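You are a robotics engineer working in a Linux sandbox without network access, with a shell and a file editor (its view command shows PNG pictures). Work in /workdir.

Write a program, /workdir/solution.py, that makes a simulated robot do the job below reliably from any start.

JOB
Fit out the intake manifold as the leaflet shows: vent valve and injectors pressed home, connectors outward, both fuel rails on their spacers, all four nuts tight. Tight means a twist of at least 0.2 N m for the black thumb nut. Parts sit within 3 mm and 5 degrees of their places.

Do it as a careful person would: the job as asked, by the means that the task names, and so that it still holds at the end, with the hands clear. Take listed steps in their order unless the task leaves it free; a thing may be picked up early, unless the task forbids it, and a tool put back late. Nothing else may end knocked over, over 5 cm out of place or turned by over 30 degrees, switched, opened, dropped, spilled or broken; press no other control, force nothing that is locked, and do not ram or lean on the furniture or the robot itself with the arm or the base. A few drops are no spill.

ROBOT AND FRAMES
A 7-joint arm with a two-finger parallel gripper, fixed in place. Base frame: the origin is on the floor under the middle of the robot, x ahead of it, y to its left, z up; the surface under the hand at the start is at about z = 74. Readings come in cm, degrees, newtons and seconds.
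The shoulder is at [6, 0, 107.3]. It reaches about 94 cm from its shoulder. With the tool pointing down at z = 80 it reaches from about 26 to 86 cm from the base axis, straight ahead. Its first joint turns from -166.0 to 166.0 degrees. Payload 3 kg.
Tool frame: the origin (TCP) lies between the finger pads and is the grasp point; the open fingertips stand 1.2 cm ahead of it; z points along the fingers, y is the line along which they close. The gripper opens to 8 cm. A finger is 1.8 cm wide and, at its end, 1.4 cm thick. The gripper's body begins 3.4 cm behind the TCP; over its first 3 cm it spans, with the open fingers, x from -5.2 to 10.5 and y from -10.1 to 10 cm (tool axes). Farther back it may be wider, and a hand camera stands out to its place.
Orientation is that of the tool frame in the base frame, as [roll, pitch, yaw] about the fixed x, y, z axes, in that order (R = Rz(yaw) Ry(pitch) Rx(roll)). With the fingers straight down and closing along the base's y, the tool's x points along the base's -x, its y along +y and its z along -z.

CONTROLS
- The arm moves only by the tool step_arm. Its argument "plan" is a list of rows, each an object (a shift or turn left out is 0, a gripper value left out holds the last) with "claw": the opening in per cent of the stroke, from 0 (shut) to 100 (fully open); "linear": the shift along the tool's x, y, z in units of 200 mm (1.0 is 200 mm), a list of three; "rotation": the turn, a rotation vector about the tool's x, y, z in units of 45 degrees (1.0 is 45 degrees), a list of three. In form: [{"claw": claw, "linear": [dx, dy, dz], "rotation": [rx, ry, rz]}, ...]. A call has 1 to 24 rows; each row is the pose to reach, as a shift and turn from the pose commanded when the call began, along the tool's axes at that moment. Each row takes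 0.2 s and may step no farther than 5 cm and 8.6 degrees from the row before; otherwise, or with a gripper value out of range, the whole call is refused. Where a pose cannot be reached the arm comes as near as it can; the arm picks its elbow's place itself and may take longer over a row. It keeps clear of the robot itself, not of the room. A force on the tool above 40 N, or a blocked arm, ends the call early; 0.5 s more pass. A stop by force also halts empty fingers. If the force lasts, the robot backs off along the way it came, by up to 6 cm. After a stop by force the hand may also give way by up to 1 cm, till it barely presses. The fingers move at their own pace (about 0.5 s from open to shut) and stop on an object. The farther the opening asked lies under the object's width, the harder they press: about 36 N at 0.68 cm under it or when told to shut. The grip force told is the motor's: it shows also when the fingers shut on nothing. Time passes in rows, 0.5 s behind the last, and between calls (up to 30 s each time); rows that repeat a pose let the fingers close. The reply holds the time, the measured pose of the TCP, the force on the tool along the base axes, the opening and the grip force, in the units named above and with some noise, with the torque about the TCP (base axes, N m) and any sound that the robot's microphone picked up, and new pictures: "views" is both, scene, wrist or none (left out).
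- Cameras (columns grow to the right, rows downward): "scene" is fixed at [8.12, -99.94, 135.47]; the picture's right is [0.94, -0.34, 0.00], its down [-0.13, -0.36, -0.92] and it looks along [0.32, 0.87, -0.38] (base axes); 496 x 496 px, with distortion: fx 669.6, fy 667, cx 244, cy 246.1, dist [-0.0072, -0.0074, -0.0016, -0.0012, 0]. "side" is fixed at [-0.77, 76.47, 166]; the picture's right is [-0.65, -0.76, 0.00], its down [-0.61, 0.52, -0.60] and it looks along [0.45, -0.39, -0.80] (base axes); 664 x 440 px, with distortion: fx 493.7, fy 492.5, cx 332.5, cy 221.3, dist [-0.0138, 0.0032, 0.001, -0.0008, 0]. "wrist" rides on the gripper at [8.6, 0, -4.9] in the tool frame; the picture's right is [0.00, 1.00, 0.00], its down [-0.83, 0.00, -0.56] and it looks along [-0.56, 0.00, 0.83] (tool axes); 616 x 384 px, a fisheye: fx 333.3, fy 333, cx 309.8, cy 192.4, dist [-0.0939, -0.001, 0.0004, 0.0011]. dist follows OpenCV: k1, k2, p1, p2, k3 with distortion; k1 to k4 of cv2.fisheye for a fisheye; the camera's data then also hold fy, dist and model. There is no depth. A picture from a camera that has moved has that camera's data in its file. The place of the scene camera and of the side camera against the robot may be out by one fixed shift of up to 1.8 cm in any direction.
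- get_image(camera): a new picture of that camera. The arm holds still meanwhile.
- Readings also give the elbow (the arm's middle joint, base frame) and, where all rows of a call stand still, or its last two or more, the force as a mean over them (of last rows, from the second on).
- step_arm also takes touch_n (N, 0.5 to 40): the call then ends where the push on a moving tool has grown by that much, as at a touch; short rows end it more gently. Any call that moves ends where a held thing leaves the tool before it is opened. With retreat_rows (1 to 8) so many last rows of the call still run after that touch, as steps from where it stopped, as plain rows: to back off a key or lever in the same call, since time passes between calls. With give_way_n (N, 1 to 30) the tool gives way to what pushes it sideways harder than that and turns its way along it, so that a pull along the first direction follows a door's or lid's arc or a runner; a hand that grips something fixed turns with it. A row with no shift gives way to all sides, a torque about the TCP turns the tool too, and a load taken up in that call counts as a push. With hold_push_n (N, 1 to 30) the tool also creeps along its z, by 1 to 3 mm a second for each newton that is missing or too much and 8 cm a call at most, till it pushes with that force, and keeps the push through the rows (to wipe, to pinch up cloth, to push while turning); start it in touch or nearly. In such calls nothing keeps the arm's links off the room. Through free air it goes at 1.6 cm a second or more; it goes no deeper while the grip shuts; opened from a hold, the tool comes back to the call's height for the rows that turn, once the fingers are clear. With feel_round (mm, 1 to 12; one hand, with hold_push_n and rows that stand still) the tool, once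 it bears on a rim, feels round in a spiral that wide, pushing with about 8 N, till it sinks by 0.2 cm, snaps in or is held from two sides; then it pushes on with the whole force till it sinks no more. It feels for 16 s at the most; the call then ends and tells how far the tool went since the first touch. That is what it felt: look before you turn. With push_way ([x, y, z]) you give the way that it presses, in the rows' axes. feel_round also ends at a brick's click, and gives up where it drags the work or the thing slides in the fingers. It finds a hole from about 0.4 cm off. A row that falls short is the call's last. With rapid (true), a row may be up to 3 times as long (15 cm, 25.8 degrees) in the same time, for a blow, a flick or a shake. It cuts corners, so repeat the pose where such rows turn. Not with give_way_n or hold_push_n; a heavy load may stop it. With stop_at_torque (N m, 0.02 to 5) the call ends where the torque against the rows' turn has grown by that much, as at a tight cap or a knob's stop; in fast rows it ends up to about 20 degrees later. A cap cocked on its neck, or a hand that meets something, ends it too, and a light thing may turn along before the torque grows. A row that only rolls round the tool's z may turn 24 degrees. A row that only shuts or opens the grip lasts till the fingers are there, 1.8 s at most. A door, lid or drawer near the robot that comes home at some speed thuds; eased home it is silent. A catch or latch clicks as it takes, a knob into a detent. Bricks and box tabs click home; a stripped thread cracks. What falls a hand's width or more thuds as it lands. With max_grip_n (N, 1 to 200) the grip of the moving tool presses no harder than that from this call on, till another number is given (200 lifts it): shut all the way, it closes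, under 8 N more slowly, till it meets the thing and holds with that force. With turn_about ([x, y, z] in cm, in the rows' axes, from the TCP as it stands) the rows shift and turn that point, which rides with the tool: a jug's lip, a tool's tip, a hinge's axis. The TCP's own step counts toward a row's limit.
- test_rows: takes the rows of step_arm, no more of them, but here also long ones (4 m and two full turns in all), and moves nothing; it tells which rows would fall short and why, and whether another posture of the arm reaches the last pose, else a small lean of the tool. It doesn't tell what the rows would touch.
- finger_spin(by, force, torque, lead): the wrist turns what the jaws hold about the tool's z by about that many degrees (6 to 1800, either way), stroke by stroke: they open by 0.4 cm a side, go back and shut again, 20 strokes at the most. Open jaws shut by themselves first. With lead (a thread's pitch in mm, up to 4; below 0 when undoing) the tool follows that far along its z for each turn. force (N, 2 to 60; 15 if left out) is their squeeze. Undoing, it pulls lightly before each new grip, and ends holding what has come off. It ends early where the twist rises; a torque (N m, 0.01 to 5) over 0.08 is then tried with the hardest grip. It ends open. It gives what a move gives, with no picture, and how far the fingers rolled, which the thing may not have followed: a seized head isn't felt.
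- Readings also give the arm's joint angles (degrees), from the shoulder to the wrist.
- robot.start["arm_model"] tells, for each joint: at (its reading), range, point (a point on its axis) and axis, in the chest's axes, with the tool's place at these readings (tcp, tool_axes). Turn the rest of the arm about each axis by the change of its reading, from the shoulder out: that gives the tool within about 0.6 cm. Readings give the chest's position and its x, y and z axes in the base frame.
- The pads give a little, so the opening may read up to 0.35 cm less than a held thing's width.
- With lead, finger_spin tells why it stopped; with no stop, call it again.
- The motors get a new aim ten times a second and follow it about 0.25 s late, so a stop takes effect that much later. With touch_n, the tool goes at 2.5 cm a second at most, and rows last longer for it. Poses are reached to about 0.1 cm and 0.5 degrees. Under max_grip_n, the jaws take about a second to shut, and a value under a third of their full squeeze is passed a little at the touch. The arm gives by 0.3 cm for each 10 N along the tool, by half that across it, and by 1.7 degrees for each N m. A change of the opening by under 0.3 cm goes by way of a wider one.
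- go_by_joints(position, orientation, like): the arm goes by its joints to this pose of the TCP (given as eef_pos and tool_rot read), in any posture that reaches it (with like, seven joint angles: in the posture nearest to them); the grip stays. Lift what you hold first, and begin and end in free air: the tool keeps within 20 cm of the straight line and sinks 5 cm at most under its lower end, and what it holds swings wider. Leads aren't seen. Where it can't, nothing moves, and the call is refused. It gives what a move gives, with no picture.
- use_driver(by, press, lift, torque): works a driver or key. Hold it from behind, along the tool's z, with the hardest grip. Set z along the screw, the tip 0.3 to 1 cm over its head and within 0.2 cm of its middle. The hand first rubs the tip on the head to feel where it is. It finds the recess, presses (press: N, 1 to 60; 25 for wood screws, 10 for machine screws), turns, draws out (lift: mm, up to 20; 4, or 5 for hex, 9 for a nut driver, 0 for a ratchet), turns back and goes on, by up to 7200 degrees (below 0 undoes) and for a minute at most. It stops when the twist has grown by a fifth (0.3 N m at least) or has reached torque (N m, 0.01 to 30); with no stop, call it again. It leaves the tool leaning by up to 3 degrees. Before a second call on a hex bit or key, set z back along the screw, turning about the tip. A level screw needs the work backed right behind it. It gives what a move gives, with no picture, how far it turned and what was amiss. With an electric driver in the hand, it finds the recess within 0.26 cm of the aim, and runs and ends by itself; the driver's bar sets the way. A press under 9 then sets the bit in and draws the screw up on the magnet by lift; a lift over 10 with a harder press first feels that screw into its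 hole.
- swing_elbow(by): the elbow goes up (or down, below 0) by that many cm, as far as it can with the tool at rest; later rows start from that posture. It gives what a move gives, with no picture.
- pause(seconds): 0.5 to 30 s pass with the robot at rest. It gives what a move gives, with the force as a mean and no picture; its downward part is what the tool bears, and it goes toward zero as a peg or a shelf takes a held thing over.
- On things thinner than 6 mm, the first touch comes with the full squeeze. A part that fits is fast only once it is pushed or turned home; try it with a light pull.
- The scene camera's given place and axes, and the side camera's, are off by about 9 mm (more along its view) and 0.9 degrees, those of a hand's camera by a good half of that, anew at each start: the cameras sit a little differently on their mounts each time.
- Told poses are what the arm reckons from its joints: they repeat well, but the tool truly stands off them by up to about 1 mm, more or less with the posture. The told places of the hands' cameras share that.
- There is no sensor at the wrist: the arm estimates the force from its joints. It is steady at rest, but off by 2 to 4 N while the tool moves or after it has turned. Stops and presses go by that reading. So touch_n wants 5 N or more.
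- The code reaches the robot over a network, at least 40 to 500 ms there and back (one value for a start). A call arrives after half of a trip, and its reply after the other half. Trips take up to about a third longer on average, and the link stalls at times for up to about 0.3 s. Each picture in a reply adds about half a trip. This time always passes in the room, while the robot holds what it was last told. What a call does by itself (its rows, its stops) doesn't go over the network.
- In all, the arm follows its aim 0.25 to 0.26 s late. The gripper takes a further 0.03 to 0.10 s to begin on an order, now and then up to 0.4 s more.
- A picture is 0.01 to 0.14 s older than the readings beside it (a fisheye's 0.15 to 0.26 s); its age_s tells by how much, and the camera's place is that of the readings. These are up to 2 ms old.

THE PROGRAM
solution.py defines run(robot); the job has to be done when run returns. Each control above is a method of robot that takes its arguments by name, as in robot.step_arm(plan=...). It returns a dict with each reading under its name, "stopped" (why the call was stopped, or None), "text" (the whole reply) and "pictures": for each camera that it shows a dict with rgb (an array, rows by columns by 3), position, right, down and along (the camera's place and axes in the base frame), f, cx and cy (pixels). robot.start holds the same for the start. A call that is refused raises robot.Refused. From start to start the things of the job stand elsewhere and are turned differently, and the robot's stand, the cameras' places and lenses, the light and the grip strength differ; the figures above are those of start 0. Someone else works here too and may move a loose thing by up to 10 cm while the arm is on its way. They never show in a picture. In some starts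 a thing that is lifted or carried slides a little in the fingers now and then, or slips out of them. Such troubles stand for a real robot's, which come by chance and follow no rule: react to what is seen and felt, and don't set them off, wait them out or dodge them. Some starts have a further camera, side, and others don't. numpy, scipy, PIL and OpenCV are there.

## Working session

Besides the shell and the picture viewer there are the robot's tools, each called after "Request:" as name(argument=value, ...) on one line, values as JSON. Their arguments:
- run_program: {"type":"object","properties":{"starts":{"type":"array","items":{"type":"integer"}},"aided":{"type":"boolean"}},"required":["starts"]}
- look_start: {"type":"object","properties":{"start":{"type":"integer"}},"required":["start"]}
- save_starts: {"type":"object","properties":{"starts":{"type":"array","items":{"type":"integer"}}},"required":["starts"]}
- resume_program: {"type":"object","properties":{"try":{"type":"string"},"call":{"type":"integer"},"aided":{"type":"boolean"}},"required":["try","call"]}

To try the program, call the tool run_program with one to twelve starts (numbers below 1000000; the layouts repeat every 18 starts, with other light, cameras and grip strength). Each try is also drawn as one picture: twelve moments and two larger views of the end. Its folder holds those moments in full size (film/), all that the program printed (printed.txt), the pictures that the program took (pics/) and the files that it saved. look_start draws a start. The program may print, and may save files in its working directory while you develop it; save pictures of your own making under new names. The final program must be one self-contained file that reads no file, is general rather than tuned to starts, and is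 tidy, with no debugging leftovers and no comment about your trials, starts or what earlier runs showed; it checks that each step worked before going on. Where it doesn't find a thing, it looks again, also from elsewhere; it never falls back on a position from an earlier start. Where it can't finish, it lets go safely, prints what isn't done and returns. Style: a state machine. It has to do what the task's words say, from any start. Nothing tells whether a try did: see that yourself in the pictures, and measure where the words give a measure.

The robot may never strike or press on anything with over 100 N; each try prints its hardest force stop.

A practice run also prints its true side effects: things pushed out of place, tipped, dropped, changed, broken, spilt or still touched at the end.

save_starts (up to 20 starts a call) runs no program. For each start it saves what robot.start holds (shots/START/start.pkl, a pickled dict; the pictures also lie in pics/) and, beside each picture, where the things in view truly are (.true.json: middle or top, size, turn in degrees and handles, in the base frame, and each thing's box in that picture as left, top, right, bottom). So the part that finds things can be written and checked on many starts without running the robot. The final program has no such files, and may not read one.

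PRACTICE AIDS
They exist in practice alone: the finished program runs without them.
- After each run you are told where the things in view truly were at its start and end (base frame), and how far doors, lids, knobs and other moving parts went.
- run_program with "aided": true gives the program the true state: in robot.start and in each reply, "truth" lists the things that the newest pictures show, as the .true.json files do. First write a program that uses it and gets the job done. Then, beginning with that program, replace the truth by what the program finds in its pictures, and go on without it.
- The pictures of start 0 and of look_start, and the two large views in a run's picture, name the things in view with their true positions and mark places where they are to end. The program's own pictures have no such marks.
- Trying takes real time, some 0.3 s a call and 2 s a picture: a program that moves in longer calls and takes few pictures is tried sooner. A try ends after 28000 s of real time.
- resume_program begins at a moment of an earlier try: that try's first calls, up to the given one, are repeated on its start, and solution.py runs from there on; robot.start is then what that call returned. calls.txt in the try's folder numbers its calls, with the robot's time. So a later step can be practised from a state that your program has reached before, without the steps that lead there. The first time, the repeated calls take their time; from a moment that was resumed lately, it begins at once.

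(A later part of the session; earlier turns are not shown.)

```bash
cd /workdir && ls && wc -l src/* && cat build.sh && cat src/a_geom.py src/b_arm.py
```

```text
P0.npy
P1.npy
__pycache__
build.sh
cal0.npy
cals.pkl
cals2.pkl
dv.py
ex
fv.py
g1.py
g10.py
g11.py
g12.py
g13.py
g14.py
g15.py
g16.py
g17.py
g18.py
g19.py
g2.py
g20.py
g21.py
g22.py
g23.py
g24.py
g3.py
g4.py
g5.py
g6.py
g7.py
g8.py
g9.py
geo.py
lg.sh
ls.py
mont.py
pics
pr.py
runs
sh.py
shots
shp.py
solution.py
src
start0
sv.py
t1.py
t2.py
tmp
tr.py
v
  195 src/a_geom.py
  147 src/b_arm.py
  202 src/c_shapes.py
  148 src/d_world.py
  172 src/e_vision.py
  225 src/f_survey.py
  311 src/g_plan.py
  157 src/h_hand.py
  197 src/i_job.py
 1754 total
#!/bin/bash
# build.sh dev ['extra python'] | build.sh final
cd /workdir
if [ "$1" = dev ]; then cat src/*.py ex/dev.py ex/devrun.py > solution.py; echo -e "$2" >> solution.py
else cat src/*.py | grep -v '#dev$' > solution.py; fi
python3 -m py_compile solution.py && wc -l solution.py
"""Fits out the intake manifold: vent valve, injectors, spacers, fuel rails, thumb nuts.

Lengths are in cm and forces in newtons. A state machine (see Job) takes one part at a
time through finding, picking, righting, fitting and checking, by the wrist camera.
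"""
import collections
import enum
import functools
import itertools

import cv2
import numpy as np
from scipy.ndimage import maximum_filter
from scipy.optimize import least_squares
from scipy.spatial.transform import Rotation

# --------------------------------------------------------------------------- geometry

EX, EY, UP = np.eye(3)


def norm(v):
    return np.sqrt(np.einsum("...i,...i", v, v))


def unit(v):
    v = np.asarray(v, float)
    return v / (norm(v)[..., None] + 1e-12)


def turn(axis, degrees):
    return Rotation.from_rotvec(unit(axis) * degrees, degrees=True).as_matrix()


def rotvec(R):
    """Rotation vector, in degrees."""
    return Rotation.from_matrix(R).as_rotvec(degrees=True)


def angle(a, b):
    return np.degrees(np.arccos(np.clip(np.sum(unit(a) * unit(b), -1), -1, 1)))


def swing(a, b):
    """The shortest turn that takes direction a to direction b."""
    axis = np.cross(a, b)
    return turn(axis if norm(axis) > 1e-9 else np.cross(a, [0.6, 0.7, 0.4]), angle(a, b))


def heading(v):
    return np.degrees(np.arctan2(v[..., 1], v[..., 0]))


def wrap(degrees):
    return (degrees + 180) % 360 - 180


def level(v):
    return np.asarray(v, float) * [1, 1, 0]


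def ramp(x, zero, one):
    return np.clip((x - zero) / (one - zero), 0, 1)


def first(item):
    return item[0]


def best_of(scored, count=None):
    return sorted(scored, key=first, reverse=True)[:count]


def circle(n):
    a = np.arange(n) * 2 * np.pi / n
    return np.c_[np.cos(a), np.sin(a), np.zeros(n)]


def sphere(n):
    z, a = 1 - (np.arange(n) + 0.5) * 2 / n, 2.39996 * np.arange(n)
    return np.c_[np.sqrt(1 - z * z) * np.cos(a), np.sqrt(1 - z * z) * np.sin(a), z]


def hand_down(yaw):
    """Fingers straight down, the camera looking toward the heading yaw."""
    return turn(UP, yaw) @ np.diag([-1.0, 1.0, -1.0])


class Pose:
    """A frame: its origin p and its axes, the columns of R."""

    def __init__(self, p=(0, 0, 0), R=np.eye(3)):
        self.p, self.R = np.array(p, float), np.array(R, float)

    def __matmul__(self, other):
        return Pose(self.p + self.R @ other.p, self.R @ other.R)

    def __call__(self, points):
        return np.asarray(points, float) @ self.R.T + self.p

    def local(self, points):
        return (np.asarray(points, float) - self.p) @ self.R

    def inverse(self):
        return Pose(-self.p @ self.R, self.R.T)

    def shifted(self, by):
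        return Pose(self.p + by, self.R)

    def turned(self, R, about):
        return Pose(about + R @ (self.p - about), R @ self.R)

    def toward(self, other, share):
        step = Rotation.from_rotvec(rotvec(self.R.T @ other.R) * share, degrees=True)
        return Pose(self.p + share * (other.p - self.p), self.R @ step.as_matrix())

    def apart(self, other):
        """Distance and angle to another pose."""
        return norm(other.p - self.p), norm(rotvec(self.R.T @ other.R))

    @property
    def axis(self):
        return self.R[:, 2]


def stack(poses):
    return np.array([o.p for o in poses]), np.array([o.R for o in poses])


# ----------------------------------------------------------------------------- camera

CAMERA = Pose([8.6, 0, -4.8], Rotation.from_matrix(
    [[0, -0.8266, -0.5628], [1, 0, 0], [0, -0.5628, 0.8266]]).as_matrix())


class View:
    """A picture of the wrist camera. mount is the camera's true pose in its told one."""

    def __init__(self, picture, tool, gap, mount):
        self.rgb = np.ascontiguousarray(picture["rgb"], np.uint8)
        self.smooth = cv2.GaussianBlur(self.rgb, (0, 0), 0.8)
        axes = np.c_[picture["right"], picture["down"], picture["along"]]
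        self.told = Pose(picture["position"], Rotation.from_matrix(axes).as_matrix())
        self.tool = tool
        self.focal = np.array([picture["f"], picture.get("fy", picture["f"])])
        self.centre = np.array([picture["cx"], picture["cy"]])
        self.dist = np.array(picture["dist"], float)
        self.gap = gap
        self.remount(mount)

    def remount(self, mount):
        self.pose = self.told @ mount

    def stretch(self, theta):
        t, k = theta * theta, self.dist
        return 1 + t * (k[0] + t * (k[1] + t * (k[2] + t * k[3])))

    def project(self, points):
        c = self.pose.local(points)
        r = np.hypot(c[..., 0], c[..., 1]) + 1e-9
        theta = np.minimum(np.arctan2(r, c[..., 2]), 1.6)
        return c[..., :2] * (theta * self.stretch(theta) / r)[..., None] * self.focal + self.centre

    def ray(self, pixels):
        xy = (np.asarray(pixels, float) - self.centre) / self.focal
        theta = r = norm(xy) + 1e-9
        for _ in range(12):
            theta = r / self.stretch(theta)
        rays = np.concatenate([xy * (np.sin(theta) / r)[..., None], np.cos(theta)[..., None]], -1)
        return rays @ self.pose.R.T

    def at_height(self, pixels, z):
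        rays = self.ray(pixels)
        return self.pose.p + rays * ((z - self.pose.p[2]) / np.minimum(rays[..., 2], -1e-3))[..., None]

    def holds(self, pixels):
        """Which pixels lie inside the picture and the lens's circle."""
        size = np.array(self.rgb.shape[1::-1])
        return np.all((pixels > 4) & (pixels < size - 5), -1) & (norm(pixels - self.centre) < 0.5 * size[0])

    def sample(self, pixels, smooth=False):
        """Colours at these pixels (an array of any shape); black outside the picture."""
        pixels = np.asarray(pixels, np.float32)
        flat = pixels.reshape(-1, 2)
        grid = np.resize(flat, (len(flat) // 256 + 1, 256, 2))
        got = np.float32(cv2.remap(self.smooth if smooth else self.rgb, grid, None, cv2.INTER_LINEAR))
        return got.reshape(-1, 3)[:len(flat)].reshape(pixels.shape[:-1] + (3,))


def viewpoint(target, distance, yaw, lean):
    """Tool pose whose camera faces target, leaning from the vertical toward the heading yaw."""
    R = turn(UP, yaw) @ turn(EY, -lean) @ np.array([[0.0, 1, 0], [1, 0, 0], [0, 0, -1]])
    return Pose(target - distance * R[:, 2], R) @ CAMERA.inverse()


# -------------------------------------------------------------------------------- arm

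class Setback(Exception):
    """A step did not work out."""


class Kinematics:
    """The arm's chain, for many postures at a time. Angles are in degrees."""

    def __init__(self, start):
        model = start["arm_model"]
        chest = Pose(start["chest position"], np.array(start["chest axes"]).T)
        self.zero = np.array(model["at"])
        self.low, self.high = np.array(model["range"], float).T
        self.low[3] = 29.0  # the elbow is at full stretch here
        self.points = chest(model["point"])
        self.axes = unit(np.array(model["axis"]) @ chest.R.T)
        self.tool = chest @ Pose(model["tcp"], Rotation.from_matrix(np.array(model["tool_axes"]).T).as_matrix())
        self.shoulder = self.points[0]
        self.cross = np.cross(np.eye(3), self.axes[:, None])

    def forward(self, q):
        """Tool positions and axes, and each joint's point and axis."""
        a = np.radians(np.atleast_2d(q) - self.zero)[:, :, None, None]
        steps = np.eye(3) + np.sin(a) * self.cross + (1 - np.cos(a)) * (self.cross @ self.cross)
        R, t, points, axes = np.tile(np.eye(3), (len(a), 1, 1)), 0, [], []
        for j in range(7):
            points.append(R @ self.points[j] + t)
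            axes.append(R @ self.axes[j])
            R = R @ steps[:, j]
            t = points[j] - R @ self.points[j]
        return R @ self.tool.p + t, R @ self.tool.R, np.stack(points, 1), np.stack(axes, 1)

    def inverse(self, poses, seeds=None):
        """Postures for these poses, and how strained each is (infinite where out of reach)."""
        p, R = np.array([o.p for o in poses]), np.array([o.R for o in poses])
        if seeds is None:
            q = np.tile([0.0, 20, 0, 115, 0, 45, 0], (len(p), 1))
            q[:, 0] = heading(p - 20 * R[:, :, 2] - self.shoulder)
            rest = np.swapaxes(self.forward(q)[1], 1, 2) @ R
            roll = np.degrees(np.arctan2(rest[:, 1, 0] - rest[:, 0, 1], rest[:, 0, 0] + rest[:, 1, 1]))
            middle = (self.low[6] + self.high[6]) / 2
            q[:, 6] = middle + wrap(roll - middle)
        else:
            q = np.array(np.broadcast_to(seeds, (len(p), 7)), float)
        ease = np.array([1, 1, 0.3, 1, 1, 1, 1.0])
        for _ in range(30):
            at, now, points, axes = self.forward(q)
            miss = np.c_[(p - at) / 30, Rotation.from_matrix(R @ np.swapaxes(now, 1, 2)).as_rotvec()]
            if np.abs(miss).max() < 2e-4:
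                break
            J = np.concatenate([np.cross(axes, at[:, None] - points) / 30, axes], 2)
            A = np.swapaxes(J, 1, 2) @ (J * ease[:, None]) + 2e-4 * np.eye(6)
            step = np.degrees(ease * (J @ np.linalg.solve(A, miss[..., None]))[..., 0])
            q += step * np.minimum(1, 20 / (np.abs(step).max(1, keepdims=True) + 1e-9))
            q[:, 3] = np.maximum(q[:, 3], self.low[3])
        room = np.minimum(q - self.low, self.high - q)
        strain = np.sum(np.maximum(0, 1 - room / 30) ** 2, 1)
        return q, np.where((np.abs(miss).max(1) < 2e-3) & (room.min(1) > 6), strain, np.inf)


class Arm:
    """Sends the tool along poses given in the base frame, and keeps the latest readings."""

    def __init__(self, robot):
        self.robot = robot
        self.chain = Kinematics(robot.start)
        self.mount = Pose()
        self.heard = ""
        self.read(robot.start)
        self.aim = self.pose

    def read(self, reply):
        self.pose = Pose(reply["eef_pos"], Rotation.from_euler("xyz", reply["tool_rot"], degrees=True).as_matrix())
        self.joints = np.array(reply["joint angles"], float)
        self.force = np.array(reply.get("mean force", reply["wrist_force"]), float)
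        self.torque = np.array(reply["torque"], float)
        self.gap = reply["finger_gap"]
        self.squeeze = reply["grip_force"]
        self.stopped = reply["stopped"]
        self.heard += reply.get("heard") or ""
        picture = reply.get("pictures", {}).get("wrist")
        self.view = View(picture, self.pose, self.gap, self.mount) if picture else None

    def call(self, control, **arguments):
        """Any control that leaves the tool at a pose of its own choosing."""
        self.read(getattr(self.robot, control)(**arguments))
        self.aim = self.pose

    def picture(self):
        if self.view is None:
            picture = self.robot.get_image(camera="wrist")["pictures"]["wrist"]
            self.view = View(picture, self.pose, self.gap, self.mount)
        return self.view

    def send(self, rows, opening=None, look=False, **options):
        """One row for each pose. Tells whether all rows ran."""
        while rows:
            count = len(rows) if len(rows) <= 24 else min(24, len(rows) - 3)
            batch, rows, start = rows[:count], rows[count:], self.aim
            plan = [{"linear": (start.local(o.p) / 20).round(6).tolist(),
                     "rotation": (rotvec(start.R.T @ o.R) / 45).round(6).tolist()} for o in batch]
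            if opening is not None:
                plan[0]["claw"] = float(np.clip(opening / 8 * 100, 0, 100))
            self.read(self.robot.step_arm(plan=plan, views="wrist" if look and not rows else "none", **options))
            free = not rows and norm(self.force) < 4 and batch[-1].apart(self.pose)[0] > 0.25
            self.aim = self.pose if free or self.stopped or "hold_push_n" in options else batch[-1]
            if self.stopped:
                return False
        return True

    def move(self, *poses, step=4.5, rest=0, **options):
        """Straight from pose to pose, by step cm a row at the most, then so many rows at rest."""
        rows, last = [], self.aim
        for pose in poses:
            distance, degrees = last.apart(pose)
            count = int(np.ceil(max(distance / step, degrees / 8.3, 1e-6)))
            rows += [last.toward(pose, (k + 1) / count) for k in range(count)]
            last = pose
        return self.send(rows + [last] * rest, **options)

    def glide(self, path, rest=0, **options):
        """Along a finely divided path, easing in and out."""
        path = [self.aim] + path
        cost = [max(d / 4.7, a / 8.2) for d, a in (a.apart(b) for a, b in zip(path, path[1:]))]
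        done = np.r_[0, np.cumsum(np.array(cost) + 1e-9)]
        pace = np.r_[0.55, np.ones(max(0, int(np.ceil(done[-1] - 1.35)))), 0.6, 0.2]
        marks = np.interp(np.cumsum(pace) / pace.sum() * done[-1], done, np.arange(len(path)))
        rows = [path[int(m)].toward(path[min(int(m) + 1, len(path) - 1)], m % 1) for m in marks[:-1]]
        return self.send(rows + [path[-1]] * (1 + rest), **options)

    def sweep(self, a, b):
        """A path from pose a to pose b as the joints would go, rising evenly, and its postures; None out of reach."""
        q, strain = self.chain.inverse([a, b])
        q[0, 6] = self.joints[6] + wrap(q[0, 6] - self.joints[6])
        postures = np.linspace(*q, 50)
        p, R = self.chain.forward(postures)[:2]
        p[:, 2] = np.linspace(a.p[2], b.p[2], 50)
        return ([Pose(*o) for o in zip(p, R)][1:-1] + [b] if np.isfinite(strain[1]) else None), postures

    def grip(self, force=200, **options):
        self.send([self.aim], opening=0, max_grip_n=force, **options)

    def open(self, opening, **options):
        self.send([self.aim], opening=opening, **options)
```

```bash
cd /workdir && cat src/c_shapes.py src/d_world.py
```

```text
# ----------------------------------------------------------------------------- shapes

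YELLOW, BRASS, RED, BLUE, GREEN, BLACK, METAL, BRIGHT, WOOD, PAPER, MAT, OTHER = range(12)


def evidence(rgb):
    """How much balanced colours look like each of the materials above, from 0 to 1."""
    r, g, b = np.moveaxis(rgb, -1, 0)
    top, least = np.maximum(np.maximum(r, g), b) + 10, np.minimum(np.minimum(r, g), b)
    warm, teal, gold = (r - b) / top, (g - r) / top, (g - b) / top
    tint = np.maximum(abs(warm), abs(teal))
    return np.stack([
        ramp(gold, 0.22, 0.42) * ramp(teal, 0.12, 0),
        ramp(gold, 0.14, 0.26) * ramp(warm, -0.02, 0.1) * ramp(teal, -0.45, -0.3),
        ramp(teal, -0.3, -0.55) * ramp(gold, 0.3, 0.15),
        ramp(gold, -0.1, -0.28) * ramp(warm, -0.25, -0.45),
        ramp(gold, 0.1, 0.22) * ramp(teal, 0.1, 0.25),
        ramp(top, 130, 90) * ramp(tint, 0.26, 0.15),
        ramp(top, 60, 130) * ramp(tint, 0.28, 0.12),
        ramp(least, 40, 280),
        ramp(least, 80, 120) * ramp(warm, 0.04, 0.1) * ramp(gold, 0.3, 0.2),
        ramp(least, 80, 130) * ramp(tint, 0.22, 0.12),
        ramp(teal, 0.14, 0.24) * ramp(abs(gold), 0.2, 0.12),
        0 * top], -1)


class Shape:
    """A thing's outside, made of turned outlines and blocks.

    turned: (x, y, [(radius, z, material up to here), ...]), from the foot round to the top
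    blocks: (middle, half sizes, material)
    rods:   (middle, half length, radius), the bulk of the turned parts for keeping clear
    """

    def __init__(self, name, turned=(), blocks=(), rods=(), key=OTHER, rests=(), grain=0.25):
        self.name, self.key, self.grain = name, key, grain
        self.round = not blocks
        self.bands = np.array([(x, y, *a[:2], b[0], b[1] + 1e-3 * (a[1] == b[1]), b[2])
                               for x, y, line in turned for a, b in zip(line, line[1:])]).reshape(-1, 7)
        self.blocks = np.array([(*middle, *half, material) for middle, half, material in blocks]).reshape(-1, 7)
        self.solids = np.array([(*middle, *half, 0) for middle, half, _ in blocks]
                               + [(*middle, 0, 0, half, radius) for middle, half, radius in rods])
        self.boxes = np.c_[self.solids[:, :3], self.solids[:, 3:6] + self.solids[:, 6:] * [1, 1, 0]]
        self.rims, self.skin = [], []
        for band in self.bands:
            self.cover_band(*band)
        for block in self.blocks:
            self.cover_block(block[:3], block[3:6], block[6])
        self.rims, self.skin = np.unique(np.round(self.rims, 2), axis=0), np.array(self.skin)
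        self.points = self.rims[:, :3]
        self.middle = (self.points.min(0) + self.points.max(0)) / 2
        self.height, self.radius = self.points[:, 2].max(), self.points[:, 0].max()
        self.core = self.middle * UP
        marked = self.skin[self.skin[:, 6] == key, :3]
        self.mark = marked.mean(0) if len(marked) else self.middle
        self.rests = [np.eye(3), *rests]

    def cover_band(self, x, y, r0, z0, r1, z1, material):
        for r, z in ((r0, z0), (r1, z1)):
            self.rims += [(x + r * c, y + r * s, z, -s, c, 0) for c, s, _ in circle(4 * int(1.6 * r / self.grain + 1)) if r]
        length = np.hypot(r1 - r0, z1 - z0)
        count = int(length * (r0 + r1) * np.pi / (2 * self.grain) ** 2) + 1
        for k in range(count):
            t, c, s = (k + 0.5) / count, np.cos(2.4 * len(self.skin)), np.sin(2.4 * len(self.skin))
            r, out = r0 + t * (r1 - r0), (z1 - z0) / length
            self.skin.append((x + r * c, y + r * s, z0 + t * (z1 - z0), out * c, out * s, (r0 - r1) / length, material))

    def cover_block(self, middle, half, material):
        def steps(size, pitch):
            count = int(2 * size / pitch) + 1
            return ((np.arange(count) + 0.5) / count * 2 - 1) * size

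        for k in range(3):
            (a, b, c), (ha, hb, hc) = np.roll(np.eye(3), k, 0), np.roll(half, k)
            for side in (-1, 1):
                self.rims += [(*(middle + t * a + side * hb * b + other * hc * c), *a)
                              for other in (-1, 1) for t in steps(ha, min(self.grain, ha / 2))]
                self.skin += [(*(middle + side * ha * a + s * b + t * c), *(side * a), material)
                              for s in steps(hb, 2.2 * self.grain) for t in steps(hc, 2.2 * self.grain)]

    def aspects(self):
        """Some points of the skin, directions all round, and how much each point tells when seen from each."""
        skin, ways = self.skin[::len(self.skin) // 130 + 1], sphere(200)
        share = np.bincount(skin[:, 6].astype(int))[skin[:, 6].astype(int)]
        shown = [self.cast(eye, unit(skin[:, :3] - eye))[0] > norm(skin[:, :3] - eye) - 0.1 for eye in self.middle + 40 * ways]
        return skin, ways, shown * ramp(ways @ skin[:, 3:6].T, 0.1, 0.7) / np.sqrt(share)

    def outline(self, eye):
        """Points, with directions, on all rims and on the flanks of turned parts as seen from eye."""
        found = [self.rims]
        for x, y, r0, z0, r1, z1, _ in self.bands:
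            away = eye[:2] - (x, y)
            share = (r0 + (r1 - r0) * (eye[2] - z0) / (z1 - z0)) / (norm(away) + 1e-9)
            count = int(abs(z1 - z0) / self.grain + 0.7)
            if abs(share) < 1 and count:
                t = (np.arange(count)[:, None] + 0.5) / count
                for a in np.arctan2(away[1], away[0]) + np.arccos(share) * np.array([-1, 1]):
                    foot, top = (np.array([x + r * np.cos(a), y + r * np.sin(a), z]) for r, z in ((r0, z0), (r1, z1)))
                    found.append(np.c_[foot + t * (top - foot), np.tile(unit(top - foot), (count, 1))])
        found = np.concatenate(found)
        return found[:, :3], found[:, 3:]

    def cast(self, eye, rays):
        """How far each ray goes until it meets the shape, and which material it meets."""
        x, y, r0, z0, r1, z1, material = self.bands.T
        dx, dy, dz = rays.T[:, :, None]
        slope = (r1 - r0) / (z1 - z0)
        radius, x, y = r0 + slope * (eye[2] - z0), eye[0] - x, eye[1] - y
        a, b = dx ** 2 + dy ** 2 - (slope * dz) ** 2 + 1e-12, x * dx + y * dy - radius * slope * dz
        square = b * b - a * (x * x + y * y - radius ** 2)
        depths = [np.full((len(rays), 1), 1e5)]
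        for sign in (-1, 1):
            t = (sign * np.sqrt(np.maximum(square, 0)) - b) / a
            z = eye[2] + t * dz
            depths.append(np.where((square > 0) & (t > 0) & ((z - z0) * (z - z1) <= 0), t, np.inf))
        depths.append(enter_boxes(eye - self.blocks[:, :3], rays[:, None], self.blocks[:, 3:6]))
        depths = np.concatenate(depths, 1)
        return depths.min(1), np.r_[OTHER, material, material, self.blocks[:, 6]].astype(int)[depths.argmin(1)]


def enter_boxes(eye, rays, half):
    """How far rays go until they enter boxes; all is given in the boxes' own frames."""
    inverse = 1 / (rays + 1e-12)
    middle, spread = -eye * inverse, half * abs(inverse)
    near, far = middle - spread, middle + spread
    near = np.maximum(np.maximum(near[..., 0], near[..., 1]), near[..., 2])
    far = np.minimum(np.minimum(far[..., 0], far[..., 1]), far[..., 2])
    return np.where((near < far) & (near > 0), near, np.inf)


def slab(name, x, y, z, material):
    return Shape(name, blocks=[((0, 0, z / 2), (x / 2, y / 2, z / 2), material)], key=material, grain=0.12 * np.sqrt(x + y))


# The manifold's frame: on the bench under its middle, x from the throttle to the blind end.
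PITCH, PORT_ROW, STUD_ROW = 11.18, 10.2, 7.8
PORTS = np.array([[k * PITCH, side * PORT_ROW, 6.3] for side in (-1, 1) for k in (-1.5, -0.5, 0.5, 1.5)])
POSTS = np.array([[k * PITCH, side * STUD_ROW, 9.0] for side in (-1, 1) for k in (-1, 1)])
VENT = np.array([6.0, 0.0, 10.3])
STUD_TOP = 14.3
LEDGE = np.array([20.0, 0.0, 9.0])  # the upper edge of the plenum's blind end

LYING, UPENDED = turn(EY, 90), turn(EY, 180)

MANIFOLD = Shape(
    "manifold",
    turned=[(x, y, [(1.2, z - 1.2), (1.2, z, OTHER), (bore + 0.22, z, BRIGHT), (bore, z - 0.25, BRIGHT),
                    (bore, z - 1.2, BLACK), (0, z - 1.19, BLACK)])
            for (x, y, z), bore in zip([VENT, *PORTS], [0.6] + 8 * [0.69])]
    + [(x, y, [(0.95, 1.8), (0.95, z, OTHER), (0.3, z, OTHER), (0.3, z + 0.7, OTHER), (0.3, STUD_TOP - 0.08, BRIGHT),
               (0.22, STUD_TOP, BRIGHT), (0, STUD_TOP, BRIGHT)]) for x, y, z in POSTS],
    rods=[((x, y, z - 1.2), 1.2, 1.2) for x, y, z in [*PORTS, VENT]]
    + [((x, y, z / 2), z / 2, 0.95) for x, y, z in POSTS] + [((x, y, STUD_TOP - 3), 3, 0.3) for x, y, _ in POSTS])
CASTING = Shape(
    "casting",
    blocks=[((0, 0, 6), (20, 5, 3), METAL), ((-21.4, 0, 6), (1.4, 2.7, 2.7), METAL)]
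    + [((0, side * 9.8, 1), (21.1, 2.5, 1.05), METAL) for side in (-1, 1)]
    + [((x, np.sign(y) * at, top / 2 + 1), (1.85, half, top / 2 - 1), METAL)
       for x, y, _ in PORTS for at, half, top in ((6, 1, 7.3), (7.6, 0.6, 6.7), (8.8, 0.6, 5.7), (10.5, 1.1, 4.6))], grain=9)
INJECTOR = Shape(
    "injector",
    turned=[(0, 0, [(0, 0), (0.44, 0, METAL), (0.54, 0.12, METAL), (0.54, 0.35, METAL), (0.67, 0.52, GREEN),
                    (0.56, 0.7, GREEN), (0.62, 0.8, METAL), (0.62, 1.38, BLACK), (0.95, 1.38, METAL),
                    (0.95, 1.68, METAL), (0.85, 1.68, METAL), (0.85, 2.9, METAL), (0.95, 2.9, YELLOW),
                    (0.95, 4.9, YELLOW), (0.65, 5.22, YELLOW), (0.62, 5.92, BLACK), (0.67, 6.1, BLUE),
                    (0.54, 6.27, BLUE), (0.54, 6.5, METAL), (0.44, 6.6, METAL), (0, 6.6, METAL)])],
    blocks=[((0, 1.7, 3.95), (0.68, 0.93, 0.57), BLACK)],
    rods=[((0, 0, 3.3), 3.3, 0.65), ((0, 0, 3.25), 1.9, 0.95)], key=YELLOW,
    rests=[LYING @ turn(UP, roll) for roll in (-10, 90, 190)] + [turn(EX, -58)])
VALVE = Shape(
    "vent valve",
    turned=[(0, 0, [(0, 0), (0.5, 0, BRASS), (0.55, 0.1, BRASS), (0.55, 1.08, BRASS), (0.98, 1.08, BRASS),
                    (0.98, 2.7, BRASS), (0.4, 3.08, BRASS), (0.4, 3.58, BRASS), (0.49, 3.58, BRASS),
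                    (0.35, 4.17, BRASS), (0, 4.17, BRASS)])],
    rods=[((0, 0, 2.1), 2.1, 0.5), ((0, 0, 1.95), 0.87, 1.0)], key=BRASS, rests=[LYING])
SPACER = Shape(
    "spacer",
    turned=[(0, 0, [(0, 0), (0.74, 0, BLUE), (0.8, 0.06, BLUE), (0.8, 2.94, BLUE), (0.74, 3, BLUE), (0, 3, BLUE)])],
    rods=[((0, 0, 1.5), 1.5, 0.8)], key=BLUE, rests=[LYING], grain=0.18)
NUT = Shape(
    "nut",
    turned=[(0, 0, [(0, 0), (0.8, 0, BLACK), (0.8, 0.6, BLACK), (1.28, 0.65, BLACK), (1.28, 1.6, BLACK),
                    (1.18, 1.7, BLACK), (0, 1.7, BLACK)])],
    rods=[((0, 0, 0.85), 0.85, 1.3)], key=BLACK, rests=[LYING, UPENDED], grain=0.2)
EARS = np.array([[k * PITCH, STUD_ROW - PORT_ROW, 1.2] for k in (-1, 1)])
RAIL = Shape(
    "fuel rail",
    turned=[(x, y, [(0.38, z), (1.0, z, RED), (1.0, z + 0.8, RED), (0.38, z + 0.8, RED), (0.38, z, RED)])
            for x, y, z in EARS],
    blocks=[((0, 0, 1.2), (20.1, 1.05, 1.2), RED)] + [((x, y + 0.95, z + 0.4), (0.8, 0.4, 0.4), RED) for x, y, z in EARS]
    + [((side * 20.6, 0, 1.2), (0.5, 0.6, 0.6), BLACK) for side in (-1, 1)],
    rods=[((x, y, z + 0.4), 0.4, 1.0) for x, y, z in EARS], key=RED, grain=0.4)
RACK = slab("injector rack", 11.1, 21.6, 1.9, WOOD)
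BOARD = slab("peg board", 10.7, 21.6, 0.75, WOOD)
BLOCK = slab("valve block", 4.4, 4.4, 1.8, WOOD)
LEAFLET = slab("leaflet", 42.0, 0.3, 29.7, PAPER)
LEAFLET_LEAN = 28.6
PEGS = Shape("pegs", turned=[(0, 0, [(0.25, 0.75), (0.25, 2.0, WOOD)])],
             rods=[((x, y, 1.0), 1.0, 0.25) for x in (-2.65, 2.65) for y in (2.7, 8.0)])


# ------------------------------------------------------------------------------ world

class Thing:
    def __init__(self, shape, pose, score=1.0, views=()):
        self.shape, self.pose, self.score = shape, pose, score
        self.seat = None    # where it is fitted
        self.views = views  # the pictures it was found in

    @property
    def middle(self):
        return self.pose(self.shape.middle)


class Seat:
    """A part's place in the manifold's frame, and how far above it the part first meets its bore or stud."""

    def __init__(self, shape, place, depth):
        self.shape, self.depth = shape, depth
        self.pose = Pose(place, turn(UP, 0 if place[1] >= 0 else 180))
        self.done = False


def leaflet_steps():
    """The seats, step by step."""
    return [[Seat(VALVE, VENT - 1.1 * UP, 1.1)],
            [Seat(INJECTOR, port - 1.3 * UP, 1.3) for port in PORTS],
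            [Seat(SPACER, post, 5.3) for post in POSTS],
            [Seat(RAIL, np.array([0, side * PORT_ROW, 10.8]), 2.3) for side in (-1, 1)],
            [Seat(NUT, post + 3.8 * UP, 1.5) for post in POSTS]]


def hand_boxes(gap):
    """The hand's bulk in the tool frame, as rows of middle and half sizes. The fingers come first."""
    spans = [((-x, x), side * (gap / 2 + np.array(y)), z) for x, y, z in
             ((0.9, (0, 1.4), (-0.8, 1.2)), (0.95, (0.1, 1.85), (-1.6, -0.8)), (1.05, (0.3, 2.55), (-3.4, -1.6)))
             for side in (-1, 1)]
    spans += [((-2, 2), (-10.1, 10.1), (-9, -3.4)), ((-5.3, -2), (-1.7, 1.7), (-9, -4.5)),
              ((-4.3, 4.3), (-10, 10), (-12, -6.7)), ((6.3, 10.6), (-2, 2), (-9, -3.4)),
              ((2, 6.5), (-2, 2), (-10, -7.4)), ((-4.6, 4.6), (-4.6, 4.6), (-27, -10)),
              ((-9, -4), (-3.5, 3.5), (-15.5, -11.5))]
    spans = np.array(spans)
    return np.c_[spans.mean(2), np.ptp(spans, axis=2) / 2]


def solids_of(things):
    """Middles, axes, half sizes and radii of all the boxes and rods of these things."""
    middles = np.concatenate([t.pose(t.shape.solids[:, :3]) for t in things])
    axes = np.concatenate([[t.pose.R] * len(t.shape.solids) for t in things])
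    sizes = np.concatenate([t.shape.solids[:, 3:] for t in things])
    return middles, axes, sizes[:, :3], sizes[:, 3]


def clearance(poses, boxes, things, enough=2.0):
    """For each pose the gap between boxes that ride on it and the things; negative where they overlap."""
    p, R = stack(poses)
    middles, axes, half, radius = solids_of(things)
    bounds = half + radius[:, None] * [1, 1, 0]
    least = np.full(len(p), enough)
    for box in boxes:
        between = (p + R @ box[:3])[:, None] - middles
        rough = norm(np.maximum(abs(np.einsum("psi,sij->psj", between, axes)) - bounds, 0)) - norm(box[3:6])
        i, k = np.nonzero(rough < least[:, None])
        own = np.swapaxes(R[i], 1, 2) @ axes[k]
        offset = np.einsum("ni,nij->nj", between[i, k], axes[k])
        crossed = np.cross(own[:, :, None], np.eye(3)).reshape(-1, 9, 3)
        lines = unit(np.concatenate([own, np.broadcast_to(np.eye(3), own.shape), crossed + 1e-6], 1))
        gaps = (abs(lines @ offset[..., None]) - abs(lines) @ half[k][..., None])[..., 0]
        gaps -= radius[k, None] * norm(lines[..., :2]) + abs(lines @ np.swapaxes(own, 1, 2)) @ box[3:6]
        np.minimum.at(least, i, gaps.max(1, initial=-99))
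    return least


def lowest(poses, boxes):
    p, R = stack(poses)
    return p[:, 2] + (R[:, 2] @ boxes[:, :3].T - abs(R[:, 2]) @ boxes[:, 3:6].T).min(1)


class World:
    """What is known to be on the bench."""

    def __init__(self, frame):
        self.manifold, self.casting = Thing(MANIFOLD, frame), Thing(CASTING, frame)
        self.things = [self.manifold, self.casting]
        self.mat = None  # the outline of the bench's top

    @property
    def frame(self):
        return self.manifold.pose

    @property
    def bench(self):
        return self.frame.p[2]

    @property
    def bulky(self):
        return [t for t in self.things if t.shape is not PEGS]

    def others(self, *skipped):
        return [t for t in self.things if t not in skipped]

    def loose(self, shape):
        return [t for t in self.things if t.shape is shape and t.seat is None]

    def fitted(self, shape):
        return [t for t in self.things if t.shape is shape and t.seat is not None]

    def margin(self, point):
        """How far inside the bench's edge a point lies."""
        return cv2.pointPolygonTest(self.mat, (float(point[0]), float(point[1])), True)

    def floor(self, point):
        """Height of what a thing at this point would lie on."""
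        middles, axes, half, _ = solids_of([t for t in self.things if t.shape in (CASTING, RACK, BOARD, BLOCK)])
        drop = enter_boxes(np.einsum("si,sij->sj", point - middles, axes), -axes[:, 2], half).min()
        return max(self.bench, point[2] - drop)

    @staticmethod
    def explains(view, pixel, things):
        """Whether one of these things lies along the pixel's ray."""
        if not things:
            return False
        middles, axes, half, radius = solids_of(things)
        eye = np.einsum("si,sij->sj", view.pose.p - middles, axes)
        return np.isfinite(enter_boxes(eye, view.ray(pixel) @ axes, half + radius[:, None] * [0.9, 0.9, 0] + 0.1)).any()

    @staticmethod
    def beside_fingers(view, points):
        fingers, rays = hand_boxes(view.gap)[:6], (points - view.pose.p) @ view.tool.R
        return enter_boxes(view.tool.local(view.pose.p) - fingers[:, :3], rays[:, None], fingers[:, 3:] + 0.1).min(1) > 1

    def hidden(self, eye, points, skipped=()):
        """Which points have a known thing in front of them."""
        rays, hidden = points - eye, np.zeros(len(points), bool)
        middles, axes, half, radius = solids_of(self.others(*skipped))
        half = half + radius[:, None] * [0.9, 0.9, 0]
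        cone = angle(rays, rays.mean(0)).max() + np.degrees(np.arcsin(np.minimum(1, norm(half) / norm(middles - eye))))
        for k in np.nonzero((angle(middles - eye, rays.mean(0)) < cone) | (norm(half) > norm(middles - eye)))[0]:
            hidden |= enter_boxes((eye - middles[k]) @ axes[k], rays @ axes[k], half[k]) < 1 - 0.3 / norm(rays)
        return hidden

    def shows(self, view, points, skipped=()):
        """Which points lie in the picture with neither a finger nor a known thing in front."""
        seen = view.holds(view.project(points))
        if seen.any():
            seen[seen] = self.beside_fingers(view, points[seen]) & ~self.hidden(view.pose.p, points[seen], skipped)
        return seen
```

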